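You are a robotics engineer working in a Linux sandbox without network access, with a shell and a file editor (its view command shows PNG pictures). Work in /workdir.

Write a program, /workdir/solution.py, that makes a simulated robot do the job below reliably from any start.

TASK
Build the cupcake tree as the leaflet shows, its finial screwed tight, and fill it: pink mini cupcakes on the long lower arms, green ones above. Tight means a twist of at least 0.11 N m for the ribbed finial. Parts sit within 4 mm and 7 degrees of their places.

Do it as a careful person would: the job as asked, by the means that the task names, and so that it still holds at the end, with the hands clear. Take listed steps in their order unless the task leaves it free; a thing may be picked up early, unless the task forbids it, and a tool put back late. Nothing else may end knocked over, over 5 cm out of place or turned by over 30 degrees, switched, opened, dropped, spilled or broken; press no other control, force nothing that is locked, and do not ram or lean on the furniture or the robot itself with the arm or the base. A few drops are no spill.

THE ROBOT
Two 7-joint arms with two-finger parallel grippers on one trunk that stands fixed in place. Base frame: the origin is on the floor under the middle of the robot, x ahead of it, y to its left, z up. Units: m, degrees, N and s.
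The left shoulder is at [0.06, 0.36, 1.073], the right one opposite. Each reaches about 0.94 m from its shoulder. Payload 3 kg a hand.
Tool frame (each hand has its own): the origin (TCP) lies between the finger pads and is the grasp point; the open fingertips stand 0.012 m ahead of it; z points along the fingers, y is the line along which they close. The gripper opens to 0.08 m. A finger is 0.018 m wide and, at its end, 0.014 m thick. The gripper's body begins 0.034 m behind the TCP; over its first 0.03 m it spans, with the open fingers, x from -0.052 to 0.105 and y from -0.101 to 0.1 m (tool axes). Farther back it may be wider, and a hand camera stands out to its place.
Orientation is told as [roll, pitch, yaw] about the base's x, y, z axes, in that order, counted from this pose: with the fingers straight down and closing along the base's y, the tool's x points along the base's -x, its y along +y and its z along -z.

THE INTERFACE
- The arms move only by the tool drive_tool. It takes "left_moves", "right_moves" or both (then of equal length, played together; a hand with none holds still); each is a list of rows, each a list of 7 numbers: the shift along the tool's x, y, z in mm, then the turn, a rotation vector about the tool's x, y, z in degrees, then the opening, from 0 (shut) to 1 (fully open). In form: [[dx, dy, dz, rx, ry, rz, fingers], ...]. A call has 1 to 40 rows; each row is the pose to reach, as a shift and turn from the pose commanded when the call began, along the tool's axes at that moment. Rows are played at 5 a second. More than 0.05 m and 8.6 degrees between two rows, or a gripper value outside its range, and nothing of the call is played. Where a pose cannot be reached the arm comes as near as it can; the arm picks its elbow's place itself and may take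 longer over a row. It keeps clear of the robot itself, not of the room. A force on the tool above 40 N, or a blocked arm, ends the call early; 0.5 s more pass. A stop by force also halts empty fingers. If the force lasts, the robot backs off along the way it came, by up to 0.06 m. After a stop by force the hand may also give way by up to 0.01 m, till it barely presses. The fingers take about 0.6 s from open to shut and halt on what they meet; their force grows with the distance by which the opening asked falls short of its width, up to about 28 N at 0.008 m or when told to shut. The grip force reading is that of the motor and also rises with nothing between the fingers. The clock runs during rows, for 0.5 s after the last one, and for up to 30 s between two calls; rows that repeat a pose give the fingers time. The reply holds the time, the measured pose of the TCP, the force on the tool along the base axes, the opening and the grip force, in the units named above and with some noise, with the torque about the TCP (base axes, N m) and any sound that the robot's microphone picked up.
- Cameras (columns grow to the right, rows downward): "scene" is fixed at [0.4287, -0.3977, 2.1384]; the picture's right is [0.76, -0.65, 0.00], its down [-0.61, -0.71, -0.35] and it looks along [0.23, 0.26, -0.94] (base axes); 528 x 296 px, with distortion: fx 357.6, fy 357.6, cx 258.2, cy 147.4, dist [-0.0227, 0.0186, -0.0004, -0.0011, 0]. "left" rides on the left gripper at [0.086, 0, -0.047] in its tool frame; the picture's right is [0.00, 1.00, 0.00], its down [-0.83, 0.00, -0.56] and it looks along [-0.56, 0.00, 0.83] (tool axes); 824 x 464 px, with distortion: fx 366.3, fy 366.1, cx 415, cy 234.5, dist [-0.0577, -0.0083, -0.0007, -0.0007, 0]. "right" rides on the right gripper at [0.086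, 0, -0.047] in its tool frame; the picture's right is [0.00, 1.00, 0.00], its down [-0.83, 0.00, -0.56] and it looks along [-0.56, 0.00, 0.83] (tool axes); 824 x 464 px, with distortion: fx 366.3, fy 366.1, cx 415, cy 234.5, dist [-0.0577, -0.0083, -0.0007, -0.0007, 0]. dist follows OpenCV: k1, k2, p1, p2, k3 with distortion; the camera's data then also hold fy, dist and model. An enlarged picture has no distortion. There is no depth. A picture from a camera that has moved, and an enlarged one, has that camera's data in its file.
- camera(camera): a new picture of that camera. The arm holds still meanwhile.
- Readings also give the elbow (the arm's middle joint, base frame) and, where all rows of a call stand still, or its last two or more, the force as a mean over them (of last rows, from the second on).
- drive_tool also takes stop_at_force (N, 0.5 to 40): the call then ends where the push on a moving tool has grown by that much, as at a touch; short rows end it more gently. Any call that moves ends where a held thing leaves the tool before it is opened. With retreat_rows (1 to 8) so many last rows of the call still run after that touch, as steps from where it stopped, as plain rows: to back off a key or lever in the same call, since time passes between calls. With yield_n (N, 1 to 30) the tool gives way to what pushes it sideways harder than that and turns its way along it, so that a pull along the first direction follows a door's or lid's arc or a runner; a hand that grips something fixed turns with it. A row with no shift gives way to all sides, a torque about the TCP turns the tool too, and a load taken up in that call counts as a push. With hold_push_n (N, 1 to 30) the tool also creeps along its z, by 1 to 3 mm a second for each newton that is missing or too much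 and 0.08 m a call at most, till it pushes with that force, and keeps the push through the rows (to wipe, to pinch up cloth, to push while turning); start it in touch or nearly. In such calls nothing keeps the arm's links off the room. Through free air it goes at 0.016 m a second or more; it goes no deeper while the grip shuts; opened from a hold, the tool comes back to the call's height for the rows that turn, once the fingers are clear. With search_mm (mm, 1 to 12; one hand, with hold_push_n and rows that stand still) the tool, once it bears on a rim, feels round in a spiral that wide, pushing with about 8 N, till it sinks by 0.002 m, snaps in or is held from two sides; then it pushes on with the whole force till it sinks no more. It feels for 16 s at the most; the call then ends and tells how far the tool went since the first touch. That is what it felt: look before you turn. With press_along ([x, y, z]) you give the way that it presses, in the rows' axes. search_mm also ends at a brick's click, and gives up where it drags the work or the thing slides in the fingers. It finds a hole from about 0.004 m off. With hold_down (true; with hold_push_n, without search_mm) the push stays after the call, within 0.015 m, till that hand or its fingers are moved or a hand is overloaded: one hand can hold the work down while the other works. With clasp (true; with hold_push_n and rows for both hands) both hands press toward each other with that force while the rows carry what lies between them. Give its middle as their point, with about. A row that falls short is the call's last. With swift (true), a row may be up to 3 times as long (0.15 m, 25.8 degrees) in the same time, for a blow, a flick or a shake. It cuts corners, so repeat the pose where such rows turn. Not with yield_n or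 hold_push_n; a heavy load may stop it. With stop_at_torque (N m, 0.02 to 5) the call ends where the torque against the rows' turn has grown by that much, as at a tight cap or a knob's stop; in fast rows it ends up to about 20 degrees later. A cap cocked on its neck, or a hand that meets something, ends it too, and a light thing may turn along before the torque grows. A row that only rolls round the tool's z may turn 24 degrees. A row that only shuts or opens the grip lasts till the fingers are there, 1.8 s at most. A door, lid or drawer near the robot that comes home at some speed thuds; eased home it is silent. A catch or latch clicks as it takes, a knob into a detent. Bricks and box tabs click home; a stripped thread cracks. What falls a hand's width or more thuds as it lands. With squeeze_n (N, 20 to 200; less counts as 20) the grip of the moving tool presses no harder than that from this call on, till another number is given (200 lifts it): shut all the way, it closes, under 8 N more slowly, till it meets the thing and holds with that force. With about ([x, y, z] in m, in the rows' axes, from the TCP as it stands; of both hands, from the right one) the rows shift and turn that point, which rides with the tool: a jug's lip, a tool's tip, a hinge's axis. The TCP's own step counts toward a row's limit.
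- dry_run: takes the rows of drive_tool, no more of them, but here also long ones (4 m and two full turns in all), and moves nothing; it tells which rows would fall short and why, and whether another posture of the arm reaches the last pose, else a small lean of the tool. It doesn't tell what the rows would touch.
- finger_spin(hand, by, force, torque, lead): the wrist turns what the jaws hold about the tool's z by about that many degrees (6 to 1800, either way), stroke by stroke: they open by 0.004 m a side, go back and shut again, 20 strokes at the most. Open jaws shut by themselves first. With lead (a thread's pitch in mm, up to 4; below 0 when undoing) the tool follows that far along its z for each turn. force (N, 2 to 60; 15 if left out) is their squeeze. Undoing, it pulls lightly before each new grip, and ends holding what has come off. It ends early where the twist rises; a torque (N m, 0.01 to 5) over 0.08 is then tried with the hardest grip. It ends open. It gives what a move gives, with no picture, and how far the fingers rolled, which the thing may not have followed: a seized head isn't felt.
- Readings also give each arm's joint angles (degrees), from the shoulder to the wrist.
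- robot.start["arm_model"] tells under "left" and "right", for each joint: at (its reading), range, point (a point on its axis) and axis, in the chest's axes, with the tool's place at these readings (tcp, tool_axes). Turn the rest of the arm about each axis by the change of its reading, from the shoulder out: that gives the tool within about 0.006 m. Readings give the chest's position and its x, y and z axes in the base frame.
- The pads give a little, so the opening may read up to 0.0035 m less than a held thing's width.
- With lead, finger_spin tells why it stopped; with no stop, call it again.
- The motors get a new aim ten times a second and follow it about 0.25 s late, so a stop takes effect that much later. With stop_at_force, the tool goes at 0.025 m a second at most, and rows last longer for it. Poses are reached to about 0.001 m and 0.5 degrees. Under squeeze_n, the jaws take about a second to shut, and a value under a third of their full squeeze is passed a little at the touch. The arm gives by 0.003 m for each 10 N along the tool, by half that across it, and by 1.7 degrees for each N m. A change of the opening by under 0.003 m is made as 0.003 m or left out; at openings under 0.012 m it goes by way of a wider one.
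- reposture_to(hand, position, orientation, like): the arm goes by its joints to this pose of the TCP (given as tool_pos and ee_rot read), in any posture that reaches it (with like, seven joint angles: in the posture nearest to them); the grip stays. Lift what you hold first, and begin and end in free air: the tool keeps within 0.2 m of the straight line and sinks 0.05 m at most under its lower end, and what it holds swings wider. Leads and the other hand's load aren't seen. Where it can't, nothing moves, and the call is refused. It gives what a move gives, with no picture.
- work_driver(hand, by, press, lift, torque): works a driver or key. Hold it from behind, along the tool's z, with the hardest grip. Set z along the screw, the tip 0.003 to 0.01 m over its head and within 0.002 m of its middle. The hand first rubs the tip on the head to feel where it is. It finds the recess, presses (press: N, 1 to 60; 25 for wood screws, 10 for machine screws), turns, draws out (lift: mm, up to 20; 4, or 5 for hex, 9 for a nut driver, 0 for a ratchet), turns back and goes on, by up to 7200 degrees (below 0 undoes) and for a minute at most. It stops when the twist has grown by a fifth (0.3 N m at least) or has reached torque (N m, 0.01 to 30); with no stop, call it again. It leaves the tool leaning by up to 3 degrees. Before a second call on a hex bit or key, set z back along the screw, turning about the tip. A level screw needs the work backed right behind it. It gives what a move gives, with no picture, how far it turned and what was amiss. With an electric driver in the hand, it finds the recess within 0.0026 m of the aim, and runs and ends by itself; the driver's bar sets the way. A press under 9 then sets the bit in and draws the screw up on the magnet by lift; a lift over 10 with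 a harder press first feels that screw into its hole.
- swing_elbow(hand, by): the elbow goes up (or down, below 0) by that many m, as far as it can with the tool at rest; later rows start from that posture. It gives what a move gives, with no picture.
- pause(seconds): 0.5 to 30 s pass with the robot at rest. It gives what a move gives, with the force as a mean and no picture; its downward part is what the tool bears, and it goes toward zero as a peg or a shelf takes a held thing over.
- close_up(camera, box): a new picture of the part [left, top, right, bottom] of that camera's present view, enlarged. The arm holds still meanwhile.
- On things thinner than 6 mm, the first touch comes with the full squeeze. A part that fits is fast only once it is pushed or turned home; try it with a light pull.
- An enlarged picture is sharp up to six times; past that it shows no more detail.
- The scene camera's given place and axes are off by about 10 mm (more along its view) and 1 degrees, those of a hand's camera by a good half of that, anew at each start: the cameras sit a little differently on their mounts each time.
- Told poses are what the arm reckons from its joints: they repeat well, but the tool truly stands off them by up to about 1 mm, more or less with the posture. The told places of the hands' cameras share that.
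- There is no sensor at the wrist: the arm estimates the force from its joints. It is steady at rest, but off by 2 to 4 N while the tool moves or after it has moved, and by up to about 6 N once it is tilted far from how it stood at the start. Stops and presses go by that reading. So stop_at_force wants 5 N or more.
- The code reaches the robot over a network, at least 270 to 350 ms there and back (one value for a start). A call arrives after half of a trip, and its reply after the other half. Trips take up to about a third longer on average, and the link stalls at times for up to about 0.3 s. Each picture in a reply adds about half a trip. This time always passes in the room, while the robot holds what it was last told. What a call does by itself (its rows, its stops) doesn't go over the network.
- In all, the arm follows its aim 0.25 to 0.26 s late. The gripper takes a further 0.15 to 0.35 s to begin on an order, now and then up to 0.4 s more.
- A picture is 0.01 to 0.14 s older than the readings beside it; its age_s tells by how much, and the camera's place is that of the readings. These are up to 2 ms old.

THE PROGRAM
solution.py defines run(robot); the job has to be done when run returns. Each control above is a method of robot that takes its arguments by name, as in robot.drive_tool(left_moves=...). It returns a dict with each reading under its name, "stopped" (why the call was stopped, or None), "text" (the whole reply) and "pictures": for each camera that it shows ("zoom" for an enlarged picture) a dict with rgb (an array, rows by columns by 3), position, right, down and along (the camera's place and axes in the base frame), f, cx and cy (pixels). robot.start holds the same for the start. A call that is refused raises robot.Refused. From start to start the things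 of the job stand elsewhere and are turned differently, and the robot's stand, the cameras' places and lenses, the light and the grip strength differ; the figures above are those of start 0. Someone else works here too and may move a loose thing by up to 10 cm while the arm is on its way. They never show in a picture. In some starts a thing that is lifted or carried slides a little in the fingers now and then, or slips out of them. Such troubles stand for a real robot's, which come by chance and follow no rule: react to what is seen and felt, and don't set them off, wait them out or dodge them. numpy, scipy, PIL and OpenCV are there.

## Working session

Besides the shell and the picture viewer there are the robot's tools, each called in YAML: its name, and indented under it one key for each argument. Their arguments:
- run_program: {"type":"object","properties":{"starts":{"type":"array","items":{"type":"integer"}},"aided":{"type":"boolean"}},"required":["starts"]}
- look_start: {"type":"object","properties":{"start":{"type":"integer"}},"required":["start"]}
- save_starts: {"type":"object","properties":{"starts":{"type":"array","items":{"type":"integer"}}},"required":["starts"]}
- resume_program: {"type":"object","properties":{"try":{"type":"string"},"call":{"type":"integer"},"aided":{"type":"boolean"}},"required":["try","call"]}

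Start 0 reads:
time_s: 0.0
left_tool_pos: [0.5771, 0.1096, 1.0459]
left_ee_rot: [0.0, 0.1, 0.1]
left_force: [0.0, 0.0, 0.0]
left_moment: [0.0, 0.0, 0.0]
left_gripper_width: 0.0799
left_gripper_force: 0.1
left_joint angles: [20.6, 5.9, 5.4, 114.9, -0.6, 59.2, 26.4]
left_elbow: [0.1641, 0.3129, 1.3791]
right_tool_pos: [0.4769, -0.2504, 1.0978]
right_ee_rot: [0.0, 0.1, 0.0]
right_force: [0.0, 0.0, 0.0]
right_moment: [0.0, 0.0, 0.0]
right_gripper_width: 0.0799
right_gripper_force: 0.1
right_joint angles: [6.6, -21.5, 7.4, 137.1, 3.0, 64.4, 12.2]
right_elbow: [0.0189, -0.3539, 1.3968]
chest position: [-0.0001, -0.0001, 1.073]
chest axes: [[1.0, 0.0, 0.0], [0.0, 1.0, 0.0], [0.0, 0.0, 1.0]]
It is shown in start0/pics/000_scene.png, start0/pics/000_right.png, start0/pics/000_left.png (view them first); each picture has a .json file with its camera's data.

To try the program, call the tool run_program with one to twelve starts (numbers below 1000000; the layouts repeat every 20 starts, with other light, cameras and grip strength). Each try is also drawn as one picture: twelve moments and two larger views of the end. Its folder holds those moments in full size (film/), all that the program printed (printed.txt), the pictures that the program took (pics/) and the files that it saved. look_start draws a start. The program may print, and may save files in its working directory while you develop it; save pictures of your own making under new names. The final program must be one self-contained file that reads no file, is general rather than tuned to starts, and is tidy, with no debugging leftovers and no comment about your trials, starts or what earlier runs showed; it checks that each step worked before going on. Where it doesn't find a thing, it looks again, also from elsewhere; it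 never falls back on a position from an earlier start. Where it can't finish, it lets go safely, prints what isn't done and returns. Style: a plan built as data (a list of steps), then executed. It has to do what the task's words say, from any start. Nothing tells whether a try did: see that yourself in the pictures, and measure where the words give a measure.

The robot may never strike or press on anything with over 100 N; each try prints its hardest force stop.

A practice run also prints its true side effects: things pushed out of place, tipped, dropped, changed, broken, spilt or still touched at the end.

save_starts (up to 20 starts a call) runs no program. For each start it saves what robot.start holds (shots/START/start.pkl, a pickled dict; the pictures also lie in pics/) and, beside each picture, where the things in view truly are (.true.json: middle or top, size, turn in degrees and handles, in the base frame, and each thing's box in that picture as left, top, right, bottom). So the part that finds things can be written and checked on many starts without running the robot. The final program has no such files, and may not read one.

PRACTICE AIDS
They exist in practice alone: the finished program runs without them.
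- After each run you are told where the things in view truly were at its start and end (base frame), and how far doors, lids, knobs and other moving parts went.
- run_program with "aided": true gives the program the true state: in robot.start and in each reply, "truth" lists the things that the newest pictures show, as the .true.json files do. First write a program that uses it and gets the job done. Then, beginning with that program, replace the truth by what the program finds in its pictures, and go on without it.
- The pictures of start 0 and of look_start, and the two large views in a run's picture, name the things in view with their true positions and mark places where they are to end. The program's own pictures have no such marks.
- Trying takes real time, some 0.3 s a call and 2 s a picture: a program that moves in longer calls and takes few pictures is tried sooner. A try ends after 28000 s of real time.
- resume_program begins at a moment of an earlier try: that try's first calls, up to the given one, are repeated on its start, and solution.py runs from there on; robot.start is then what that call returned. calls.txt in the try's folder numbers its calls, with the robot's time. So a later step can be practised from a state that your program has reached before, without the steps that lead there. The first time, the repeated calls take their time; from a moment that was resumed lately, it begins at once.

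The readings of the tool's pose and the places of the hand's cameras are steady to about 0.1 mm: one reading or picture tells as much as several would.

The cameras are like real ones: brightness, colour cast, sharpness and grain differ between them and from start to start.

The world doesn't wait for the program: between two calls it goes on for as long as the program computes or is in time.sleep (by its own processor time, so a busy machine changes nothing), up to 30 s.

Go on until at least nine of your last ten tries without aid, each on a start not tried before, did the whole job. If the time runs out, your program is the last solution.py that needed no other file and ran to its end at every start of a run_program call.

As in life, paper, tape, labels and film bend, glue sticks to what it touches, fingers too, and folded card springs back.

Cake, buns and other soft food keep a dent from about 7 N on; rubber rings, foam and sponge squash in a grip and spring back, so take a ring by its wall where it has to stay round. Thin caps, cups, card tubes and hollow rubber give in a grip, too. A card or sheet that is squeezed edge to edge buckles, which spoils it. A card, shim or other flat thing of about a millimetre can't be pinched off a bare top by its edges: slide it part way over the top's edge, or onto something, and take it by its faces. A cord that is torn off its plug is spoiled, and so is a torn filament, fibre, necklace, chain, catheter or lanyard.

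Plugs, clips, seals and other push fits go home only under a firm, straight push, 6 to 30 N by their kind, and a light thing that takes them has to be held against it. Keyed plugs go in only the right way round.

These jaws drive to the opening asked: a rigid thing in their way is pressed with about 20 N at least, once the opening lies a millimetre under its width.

```bash
cd /workdir; ls -laR . | head -50; for f in start0/pics/*.json; do echo $f; cat $f; echo; done; nproc; free -g; python3 -V; pip list 2>/dev/null
```

```text
.:
total 16
drwxr-xr-x  4 agent agent 4096 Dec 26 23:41 .
drwxr-xr-x 22 root  root  4096 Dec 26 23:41 ..
drwxr-xr-x  2 agent agent 4096 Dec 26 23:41 pics
drwxr-xr-x  3 agent agent 4096 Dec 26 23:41 start0

./pics:
total 8
drwxr-xr-x 2 agent agent 4096 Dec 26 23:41 .
drwxr-xr-x 4 agent agent 4096 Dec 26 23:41 ..

./start0:
total 12
drwxr-xr-x 3 agent agent 4096 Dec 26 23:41 .
drwxr-xr-x 4 agent agent 4096 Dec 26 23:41 ..
drwxr-xr-x 2 agent agent 4096 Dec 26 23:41 pics

./start0/pics:
total 1264
drwxr-xr-x 2 agent agent   4096 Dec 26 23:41 .
drwxr-xr-x 3 agent agent   4096 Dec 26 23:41 ..
-rw-r--r-- 1 agent agent    276 Jan  1  1970 000_left.json
-rw-r--r-- 1 agent agent 532945 Jan  1  1970 000_left.png
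-rw-r--r-- 1 agent agent    277 Jan  1  1970 000_right.json
-rw-r--r-- 1 agent agent 440551 Jan  1  1970 000_right.png
-rw-r--r-- 1 agent agent    278 Jan  1  1970 000_scene.json
-rw-r--r-- 1 agent agent 293121 Jan  1  1970 000_scene.png
start0/pics/000_left.json
{"position": [0.492, 0.109, 1.0937], "right": [0.0004, 1.0, -0.0004], "down": [0.8282, -0.0002, 0.5605], "along": [0.5605, -0.0006, -0.8282], "f": 366.3, "cx": 415.0, "cy": 234.5, "fy": 366.1, "dist": [-0.0577, -0.0083, -0.0007, -0.0007, 0], "model": "radial", "age_s": 0.053}
start0/pics/000_right.json
{"position": [0.3914, -0.2506, 1.1457], "right": [0.0019, 1.0, 0.0002], "down": [0.8283, -0.0017, 0.5602], "along": [0.5602, -0.001, -0.8283], "f": 366.3, "cx": 415.0, "cy": 234.5, "fy": 366.1, "dist": [-0.0577, -0.0083, -0.0007, -0.0007, 0], "model": "radial", "age_s": 0.055}
start0/pics/000_scene.json
{"position": [0.4287, -0.3977, 2.1384], "right": [0.7604, -0.6494, 0.0], "down": [-0.6091, -0.7133, -0.3467], "along": [0.2252, 0.2637, -0.938], "f": 357.6, "cx": 258.2, "cy": 147.4, "fy": 357.6, "dist": [-0.0227, 0.0186, -0.0004, -0.0011, 0], "model": "radial", "age_s": 0.106}
2
               total        used        free      shared  buff/cache   available
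Mem:               3           0           3           0           0           3
Swap:              0           0           0
Python 3.13.15
```

View /workdir/start0/pics/000_scene.png

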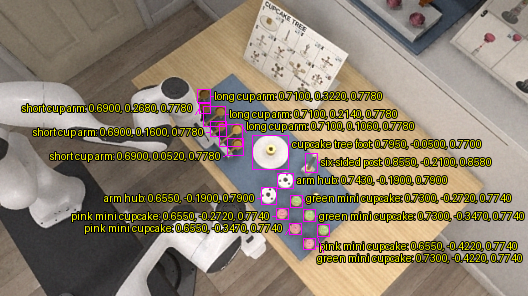

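View /workdir/start0/pics/000_right.png

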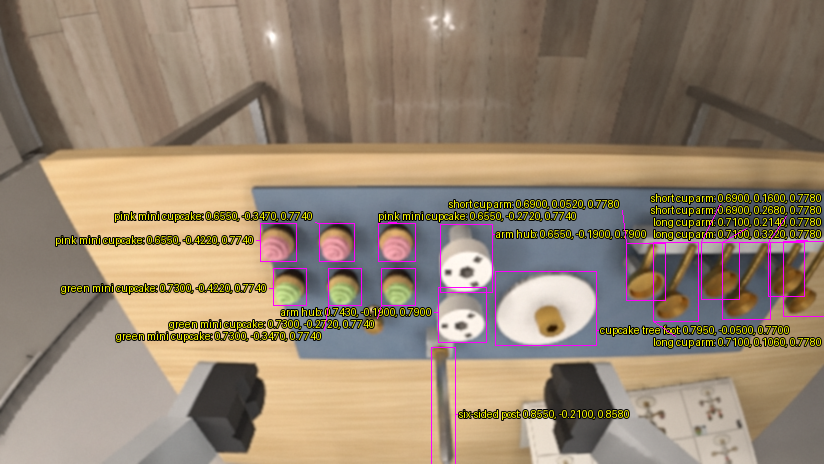

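View /workdir/start0/pics/000_left.png

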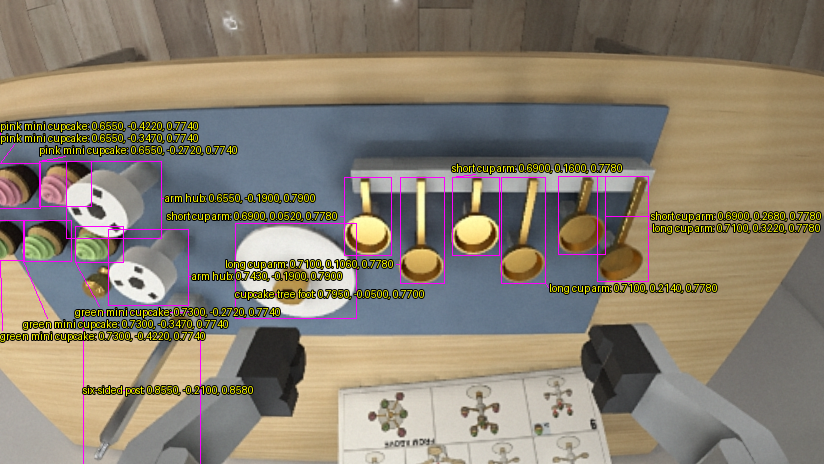

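save_starts:
  starts: [0,1,2,3,4,5,6,7,8,9,10,11,12,13,14,15,16,17,18,19]

```text
shots/0: start.pkl, pics/000_scene.true.json, pics/000_right.true.json, pics/000_left.true.json
shots/1: start.pkl, pics/000_scene.true.json, pics/000_right.true.json, pics/000_left.true.json
shots/2: start.pkl, pics/000_scene.true.json, pics/000_right.true.json, pics/000_left.true.json
shots/3: start.pkl, pics/000_scene.true.json, pics/000_right.true.json, pics/000_left.true.json
shots/4: start.pkl, pics/000_scene.true.json, pics/000_right.true.json, pics/000_left.true.json
shots/5: start.pkl, pics/000_scene.true.json, pics/000_right.true.json, pics/000_left.true.json
shots/6: start.pkl, pics/000_scene.true.json, pics/000_right.true.json, pics/000_left.true.json
shots/7: start.pkl, pics/000_scene.true.json, pics/000_right.true.json, pics/000_left.true.json
shots/8: start.pkl, pics/000_scene.true.json, pics/000_right.true.json, pics/000_left.true.json
shots/9: start.pkl, pics/000_scene.true.json, pics/000_right.true.json, pics/000_left.true.json
shots/10: start.pkl, pics/000_scene.true.json, pics/000_right.true.json, pics/000_left.true.json
shots/11: start.pkl, pics/000_scene.true.json, pics/000_right.true.json, pics/000_left.true.json
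shots/12: start.pkl, pics/000_scene.true.json, pics/000_right.true.json, pics/000_left.true.json
shots/13: start.pkl, pics/000_scene.true.json, pics/000_right.true.json, pics/000_left.true.json
shots/14: start.pkl, pics/000_scene.true.json, pics/000_right.true.json, pics/000_left.true.json
shots/15: start.pkl, pics/000_scene.true.json, pics/000_right.true.json, pics/000_left.true.json
shots/16: start.pkl, pics/000_scene.true.json, pics/000_right.true.json, pics/000_left.true.json
shots/17: start.pkl, pics/000_scene.true.json, pics/000_right.true.json, pics/000_left.true.json
shots/18: start.pkl, pics/000_scene.true.json, pics/000_right.true.json, pics/000_left.true.json
shots/19: start.pkl, pics/000_scene.true.json, pics/000_right.true.json, pics/000_left.true.json
```

look_start:
  start: 1

```text
time_s: 0.0
left_tool_pos: [0.6426, 0.0999, 1.1005]
left_ee_rot: [0.0, 0.0, -0.1]
left_force: [0.0, 0.0, 0.0]
left_moment: [0.0, 0.0, 0.0]
left_gripper_width: 0.08
left_gripper_force: 0.1
left_joint angles: [19.5, 14.8, 5.2, 94.7, -1.4, 70.5, 24.9]
left_elbow: [0.2091, 0.3002, 1.3571]
right_tool_pos: [0.5023, -0.2778, 1.0072]
right_ee_rot: [0.0, 0.0, -0.1]
right_force: [0.0, 0.0, 0.0]
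right_moment: [0.0, 0.0, 0.0]
right_gripper_width: 0.08
right_gripper_force: 0.0
right_joint angles: [5.7, -11.9, 4.9, 142.1, 1.3, 49.8, 9.7]
right_elbow: [0.074, -0.352, 1.399]
chest position: [-0.0, -0.0, 1.0731]
chest axes: [[1.0, -0.0004, 0.0], [0.0004, 1.0, 0.0], [0.0, 0.0, 1.0]]
pictures: runs/002_start1/pics/000_scene.png, runs/002_start1/pics/000_right.png, runs/002_start1/pics/000_left.png
```

```bash
cd /workdir; for f in shots/0/pics/*.true.json; do echo $f; python3 -c "
import json,sys
d=json.load(open('$f'))
print(type(d))
for x in (d if isinstance(d,list) else d.items()): print(x)
"; done; python3 -c "
import pickle
d=pickle.load(open('shots/0/start.pkl','rb'))
for k,v in d.items():
    if k=='pictures':
        for c,p in v.items(): print(c,{a:(b if a!='rgb' else b.shape) for a,b in p.items()})
    else: print(k,v)
"; python3 -c "import cv2,scipy,numpy,PIL;print(cv2.__version__,scipy.__version__,numpy.__version__,PIL.__version__)"; python3 -c "import matplotlib"; ls shots/0/pics
```

```text
shots/0/pics/000_left.true.json
<class 'dict'>
('time_s', 0.0)
('things', [{'name': 'cupcake tree foot', 'centre': [0.795, -0.05, 0.77], 'size': [0.15, 0.15, 0.04], 'yaw': -60.0, 'tilt': 0, 'foot_top_z': [0.75, 0.79], 'box': [235, 223, 356, 318]}, {'name': 'six-sided post', 'centre': [0.855, -0.21, 0.858], 'size': [0.028, 0.028, 0.208], 'yaw': -90.0, 'tilt': 0, 'foot_top_z': [0.754, 0.962], 'box': [83, 312, 200, 471]}, {'name': 'arm hub', 'centre': [0.655, -0.19, 0.79], 'size': [0.058, 0.058, 0.08], 'yaw': -90.0, 'tilt': 0, 'foot_top_z': [0.75, 0.83], 'box': [66, 161, 161, 238]}, {'name': 'long cup arm', 'centre': [0.71, 0.322, 0.778], 'size': [0.118, 0.047, 0.045], 'yaw': 0.0, 'tilt': 0, 'foot_top_z': [0.756, 0.801], 'box': [597, 176, 648, 281]}, {'name': 'pink mini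 cupcake', 'centre': [0.655, -0.272, 0.774], 'size': [0.045, 0.044, 0.049], 'yaw': -90.0, 'tilt': 0, 'foot_top_z': [0.75, 0.799], 'box': [39, 161, 91, 206]}, {'name': 'long cup arm', 'centre': [0.71, 0.214, 0.778], 'size': [0.118, 0.047, 0.045], 'yaw': 0.0, 'tilt': 0, 'foot_top_z': [0.756, 0.801], 'box': [501, 177, 545, 283]}, {'name': 'pink mini cupcake', 'centre': [0.655, -0.347, 0.774], 'size': [0.045, 0.044, 0.049], 'yaw': -90.0, 'tilt': 0, 'foot_top_z': [0.75, 0.799], 'box': [-12, 163, 40, 208]}, {'name': 'long cup arm', 'centre': [0.71, 0.106, 0.778], 'size': [0.118, 0.047, 0.045], 'yaw': 0.0, 'tilt': 0, 'foot_top_z': [0.756, 0.801], 'box': [400, 177, 444, 283]}, {'name': 'pink mini cupcake', 'centre': [0.655, -0.422, 0.774], 'size': [0.045, 0.044, 0.049], 'yaw': -90.0, 'tilt': 0, 'foot_top_z': [0.75, 0.799], 'box': [-49, 166, -7, 209]}, {'name': 'arm hub', 'centre': [0.743, -0.19, 0.79], 'size': [0.058, 0.058, 0.08], 'yaw': -90.0, 'tilt': 0, 'foot_top_z': [0.75, 0.83], 'box': [108, 229, 188, 305]}, {'name': 'short cup arm', 'centre': [0.69, 0.268, 0.778], 'size': [0.078, 0.047, 0.045], 'yaw': 0.0, 'tilt': 0, 'foot_top_z': [0.756, 0.801], 'box': [558, 176, 605, 254]}, {'name': 'green mini cupcake', 'centre': [0.73, -0.272, 0.774], 'size': [0.045, 0.044, 0.049], 'yaw': -90.0, 'tilt': 0, 'foot_top_z': [0.75, 0.799], 'box': [75, 226, 123, 262]}, {'name': 'short cup arm', 'centre': [0.69, 0.16, 0.778], 'size': [0.078, 0.047, 0.045], 'yaw': 0.0, 'tilt': 0, 'foot_top_z': [0.756, 0.801], 'box': [452, 177, 499, 255]}, {'name': 'green mini cupcake', 'centre': [0.73, -0.347, 0.774], 'size': [0.045, 0.044, 0.049], 'yaw': -90.0, 'tilt': 0, 'foot_top_z': [0.75, 0.799], 'box': [23, 220, 71, 261]}, {'name': 'short cup arm', 'centre': [0.69, 0.052, 0.778], 'size': [0.078, 0.047, 0.045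], 'yaw': 0.0, 'tilt': 0, 'foot_top_z': [0.756, 0.801], 'box': [344, 177, 391, 255]}, {'name': 'green mini cupcake', 'centre': [0.73, -0.422, 0.774], 'size': [0.045, 0.044, 0.049], 'yaw': -90.0, 'tilt': 0, 'foot_top_z': [0.75, 0.799], 'box': [-20, 220, 24, 260]}])
shots/0/pics/000_right.true.json
<class 'dict'>
('time_s', 0.0)
('things', [{'name': 'cupcake tree foot', 'centre': [0.795, -0.05, 0.77], 'size': [0.15, 0.15, 0.04], 'yaw': -60.0, 'tilt': 0, 'foot_top_z': [0.75, 0.79], 'box': [495, 271, 596, 345]}, {'name': 'six-sided post', 'centre': [0.855, -0.21, 0.858], 'size': [0.028, 0.028, 0.208], 'yaw': -90.0, 'tilt': 0, 'foot_top_z': [0.754, 0.962], 'box': [431, 347, 455, 478]}, {'name': 'arm hub', 'centre': [0.655, -0.19, 0.79], 'size': [0.058, 0.058, 0.08], 'yaw': -90.0, 'tilt': 0, 'foot_top_z': [0.75, 0.83], 'box': [440, 224, 492, 292]}, {'name': 'long cup arm', 'centre': [0.71, 0.322, 0.778], 'size': [0.118, 0.047, 0.045], 'yaw': 0.0, 'tilt': 0, 'foot_top_z': [0.756, 0.801], 'box': [783, 241, 831, 316]}, {'name': 'pink mini cupcake', 'centre': [0.655, -0.272, 0.774], 'size': [0.045, 0.044, 0.049], 'yaw': -90.0, 'tilt': 0, 'foot_top_z': [0.75, 0.799], 'box': [378, 223, 415, 261]}, {'name': 'long cup arm', 'centre': [0.71, 0.214, 0.778], 'size': [0.118, 0.047, 0.045], 'yaw': 0.0, 'tilt': 0, 'foot_top_z': [0.756, 0.801], 'box': [722, 242, 770, 319]}, {'name': 'pink mini cupcake', 'centre': [0.655, -0.347, 0.774], 'size': [0.045, 0.044, 0.049], 'yaw': -90.0, 'tilt': 0, 'foot_top_z': [0.75, 0.799], 'box': [319, 223, 354, 261]}, {'name': 'long cup arm', 'centre': [0.71, 0.106, 0.778], 'size': [0.118, 0.047, 0.045], 'yaw': 0.0, 'tilt': 0, 'foot_top_z': [0.756, 0.801], 'box': [653, 242, 698, 321]}, {'name': 'pink mini cupcake', 'centre': [0.655, -0.422, 0.774], 'size': [0.045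, 0.044, 0.049], 'yaw': -90.0, 'tilt': 0, 'foot_top_z': [0.75, 0.799], 'box': [260, 223, 296, 261]}, {'name': 'arm hub', 'centre': [0.743, -0.19, 0.79], 'size': [0.058, 0.058, 0.08], 'yaw': -90.0, 'tilt': 0, 'foot_top_z': [0.75, 0.83], 'box': [438, 287, 486, 342]}, {'name': 'short cup arm', 'centre': [0.69, 0.268, 0.778], 'size': [0.078, 0.047, 0.045], 'yaw': 0.0, 'tilt': 0, 'foot_top_z': [0.756, 0.801], 'box': [768, 242, 804, 296]}, {'name': 'green mini cupcake', 'centre': [0.73, -0.272, 0.774], 'size': [0.045, 0.044, 0.049], 'yaw': -90.0, 'tilt': 0, 'foot_top_z': [0.75, 0.799], 'box': [381, 268, 415, 305]}, {'name': 'short cup arm', 'centre': [0.69, 0.16, 0.778], 'size': [0.078, 0.047, 0.045], 'yaw': 0.0, 'tilt': 0, 'foot_top_z': [0.756, 0.801], 'box': [701, 242, 739, 299]}, {'name': 'green mini cupcake', 'centre': [0.73, -0.347, 0.774], 'size': [0.045, 0.044, 0.049], 'yaw': -90.0, 'tilt': 0, 'foot_top_z': [0.75, 0.799], 'box': [328, 268, 361, 305]}, {'name': 'short cup arm', 'centre': [0.69, 0.052, 0.778], 'size': [0.078, 0.047, 0.045], 'yaw': 0.0, 'tilt': 0, 'foot_top_z': [0.756, 0.801], 'box': [626, 243, 665, 300]}, {'name': 'green mini cupcake', 'centre': [0.73, -0.422, 0.774], 'size': [0.045, 0.044, 0.049], 'yaw': -90.0, 'tilt': 0, 'foot_top_z': [0.75, 0.799], 'box': [273, 268, 306, 305]}])
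shots/0/pics/000_scene.true.json
<class 'dict'>
('time_s', 0.0)
('things', [{'name': 'cupcake tree foot', 'centre': [0.795, -0.05, 0.77], 'size': [0.15, 0.15, 0.04], 'yaw': -60.0, 'tilt': 0, 'foot_top_z': [0.75, 0.79], 'box': [252, 135, 288, 169]}, {'name': 'six-sided post', 'centre': [0.855, -0.21, 0.858], 'size': [0.028, 0.028, 0.208], 'yaw': -90.0, 'tilt': 0, 'foot_top_z': [0.754, 0.962], 'box': [305, 153, 317, 172]}, {'name': 'arm hub', 'centre': [0.655, -0.19, 0.79], 'size': [0.058, 0.058, 0.08], 'yaw': -90.0, 'tilt': 0, 'foot_top_z': [0.75, 0.83], 'box': [261, 187, 276, 204]}, {'name': 'long cup arm', 'centre': [0.71, 0.322, 0.778], 'size': [0.118, 0.047, 0.045], 'yaw': 0.0, 'tilt': 0, 'foot_top_z': [0.756, 0.801], 'box': [197, 89, 210, 102]}, {'name': 'pink mini cupcake', 'centre': [0.655, -0.272, 0.774], 'size': [0.045, 0.044, 0.049], 'yaw': -90.0, 'tilt': 0, 'foot_top_z': [0.75, 0.799], 'box': [276, 208, 288, 219]}, {'name': 'long cup arm', 'centre': [0.71, 0.214, 0.778], 'size': [0.118, 0.047, 0.045], 'yaw': 0.0, 'tilt': 0, 'foot_top_z': [0.756, 0.801], 'box': [203, 106, 225, 126]}, {'name': 'pink mini cupcake', 'centre': [0.655, -0.347, 0.774], 'size': [0.045, 0.044, 0.049], 'yaw': -90.0, 'tilt': 0, 'foot_top_z': [0.75, 0.799], 'box': [289, 223, 301, 234]}, {'name': 'long cup arm', 'centre': [0.71, 0.106, 0.778], 'size': [0.118, 0.047, 0.045], 'yaw': 0.0, 'tilt': 0, 'foot_top_z': [0.756, 0.801], 'box': [219, 124, 242, 146]}, {'name': 'pink mini cupcake', 'centre': [0.655, -0.422, 0.774], 'size': [0.045, 0.044, 0.049], 'yaw': -90.0, 'tilt': 0, 'foot_top_z': [0.75, 0.799], 'box': [303, 238, 315, 249]}, {'name': 'arm hub', 'centre': [0.743, -0.19, 0.79], 'size': [0.058, 0.058, 0.08], 'yaw': -90.0, 'tilt': 0, 'foot_top_z': [0.75, 0.83], 'box': [277, 173, 293, 188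]}, {'name': 'short cup arm', 'centre': [0.69, 0.268, 0.778], 'size': [0.078, 0.047, 0.045], 'yaw': 0.0, 'tilt': 0, 'foot_top_z': [0.756, 0.801], 'box': [199, 103, 210, 113]}, {'name': 'green mini cupcake', 'centre': [0.73, -0.272, 0.774], 'size': [0.045, 0.044, 0.049], 'yaw': -90.0, 'tilt': 0, 'foot_top_z': [0.75, 0.799], 'box': [290, 195, 302, 207]}, {'name': 'short cup arm', 'centre': [0.69, 0.16, 0.778], 'size': [0.078, 0.047, 0.045], 'yaw': 0.0, 'tilt': 0, 'foot_top_z': [0.756, 0.801], 'box': [210, 121, 226, 136]}, {'name': 'green mini cupcake', 'centre': [0.73, -0.347, 0.774], 'size': [0.045, 0.044, 0.049], 'yaw': -90.0, 'tilt': 0, 'foot_top_z': [0.75, 0.799], 'box': [303, 209, 315, 221]}, {'name': 'short cup arm', 'centre': [0.69, 0.052, 0.778], 'size': [0.078, 0.047, 0.045], 'yaw': 0.0, 'tilt': 0, 'foot_top_z': [0.756, 0.801], 'box': [227, 138, 243, 155]}, {'name': 'green mini cupcake', 'centre': [0.73, -0.422, 0.774], 'size': [0.045, 0.044, 0.049], 'yaw': -90.0, 'tilt': 0, 'foot_top_z': [0.75, 0.799], 'box': [317, 224, 329, 236]}])
stopped None
text time_s: 0.0
left_tool_pos: [0.5771, 0.1096, 1.0459]
left_ee_rot: [0.0, 0.1, 0.1]
left_force: [0.0, 0.0, 0.0]
left_moment: [0.0, 0.0, 0.0]
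left_gripper_width: 0.0799
left_gripper_force: 0.1
left_joint angles: [20.6, 5.9, 5.4, 114.9, -0.6, 59.2, 26.4]
left_elbow: [0.1641, 0.3129, 1.3791]
right_tool_pos: [0.4769, -0.2504, 1.0978]
right_ee_rot: [0.0, 0.1, 0.0]
right_force: [0.0, 0.0, 0.0]
right_moment: [0.0, 0.0, 0.0]
right_gripper_width: 0.0799
right_gripper_force: 0.1
right_joint angles: [6.6, -21.5, 7.4, 137.1, 3.0, 64.4, 12.2]
right_elbow: [0.0189, -0.3539, 1.3968]
chest position: [-0.0001, -0.0001, 1.073]
chest axes: [[1.0, 0.0, 0.0], [0.0, 1.0, 0.0], [0.0, 0.0, 1.0]]
time_s 0.0
left_tool_pos [0.5771, 0.1096, 1.0459]
left_ee_rot [0.0, 0.1, 0.1]
left_force [0.0, 0.0, 0.0]
left_moment [0.0, 0.0, 0.0]
left_gripper_width 0.0799
left_gripper_force 0.1
left_joint angles [20.6, 5.9, 5.4, 114.9, -0.6, 59.2, 26.4]
left_elbow [0.1641, 0.3129, 1.3791]
right_tool_pos [0.4769, -0.2504, 1.0978]
right_ee_rot [0.0, 0.1, 0.0]
right_force [0.0, 0.0, 0.0]
right_moment [0.0, 0.0, 0.0]
right_gripper_width 0.0799
right_gripper_force 0.1
right_joint angles [6.6, -21.5, 7.4, 137.1, 3.0, 64.4, 12.2]
right_elbow [0.0189, -0.3539, 1.3968]
chest position [-0.0001, -0.0001, 1.073]
chest axes [[1.0, 0.0, 0.0], [0.0, 1.0, 0.0], [0.0, 0.0, 1.0]]
scene {'position': array([ 0.4287, -0.3977,  2.1384]), 'right': array([ 0.7604, -0.6494,  0.    ]), 'down': array([-0.6091, -0.7133, -0.3467]), 'along': array([ 0.2252,  0.2637, -0.938 ]), 'f': 357.6, 'cx': 258.2, 'cy': 147.4, 'fy': 357.6, 'dist': array([-0.0227,  0.0186, -0.0004, -0.0011,  0.    ]), 'model': 'radial', 'age_s': 0.106, 'rgb': (296, 528, 3)}
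right {'position': array([ 0.3914, -0.2506,  1.1457]), 'right': array([1.9e-03, 1.0e+00, 2.0e-04]), 'down': array([ 0.8283, -0.0017,  0.5602]), 'along': array([ 0.5602, -0.001 , -0.8283]), 'f': 366.3, 'cx': 415.0, 'cy': 234.5, 'fy': 366.1, 'dist': array([-0.0577, -0.0083, -0.0007, -0.0007,  0.    ]), 'model': 'radial', 'age_s': 0.055, 'rgb': (464, 824, 3)}
left {'position': array([0.492 , 0.109 , 1.0937]), 'right': array([ 4.e-04,  1.e+00, -4.e-04]), 'down': array([ 8.282e-01, -2.000e-04,  5.605e-01]), 'along': array([ 5.605e-01, -6.000e-04, -8.282e-01]), 'f': 366.3, 'cx': 415.0, 'cy': 234.5, 'fy': 366.1, 'dist': array([-0.0577, -0.0083, -0.0007, -0.0007,  0.    ]), 'model': 'radial', 'age_s': 0.053, 'rgb': (464, 824, 3)}
arm_model {'left': {'at': [20.62, 5.93, 5.37, 114.91, -0.6, 59.23, 26.37], 'range': [[-164.0, 164.0], [-99.0, 99.0], [-164.0, 164.0], [6.0, 174.0], [-164.0, 164.0], [-33.0, 179.0], [-209.0, 119.0]], 'point': [[0.06, 0.36, 0.0], [0.06, 0.36, 0.0], [0.0905, 0.3485, 0.3143], [0.1643, 0.3125, 0.3058], [0.4983, 0.1486, 0.18], [0.4983, 0.1486, 0.18], [0.5771, 0.1096, 0.0729]], 'axis': [[0.0, 0.0, -1.0], [0.3521, 0.936, 0.0], [-0.0967, 0.0364, -0.9947], [0.4377, 0.8991, -0.0097], [-0.77, 0.3804, 0.5122], [0.4425, 0.8968, -0.0007], [0.001, 0.0003, 1.0]], 'slides': [False, False, False, False, False, False, False], 'tcp': [0.577, 0.1096, -0.0271], 'tool_axes': [[-1.0, -0.0018, 0.001], [-0.0018, 1.0, -0.0003], [-0.001, -0.0003, -1.0]]}, 'right': {'at': [6.6, -21.53, 7.4, 137.06, 3.03, 64.42, 12.16], 'range': [[-164.0, 164.0], [-99.0, 99.0], [-164.0, 164.0], [6.0, 174.0], [-164.0, 164.0], [-33.0, 179.0], [-209.0, 119.0]], 'point': [[0.06, -0.36, 0.0], [0.06, -0.36, 0.0], [-0.0552, -0.3733, 0.294], [0.0192, -0.354, 0.324], [0.3915, -0.2692, 0.2319], [0.3915, -0.2692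, 0.2319], [0.4773, -0.2506, 0.1248]], 'axis': [[0.0, 0.0, 1.0], [-0.115, 0.9934, 0.0], [-0.3646, -0.0422, 0.9302], [-0.2331, 0.9713, -0.0473], [0.881, 0.1903, -0.4331], [-0.211, 0.9775, 0.0003], [-0.0015, 0.0, -1.0]], 'slides': [False, False, False, False, False, False, False], 'tcp': [0.4772, -0.2506, 0.0248], 'tool_axes': [[-1.0, -0.0003, 0.0015], [-0.0003, 1.0, 0.0], [-0.0015, 0.0, -1.0]]}}
4.12.0 1.16.1 2.3.5 12.3.0
000_left.json
000_left.png
000_left.true.json
000_right.json
000_right.png
000_right.true.json
000_scene.json
000_scene.png
000_scene.true.jsonTraceback (most recent call last):
  File "<string>", line 1, in <module>
    import matplotlib
ModuleNotFoundError: No module named 'matplotlib'
```

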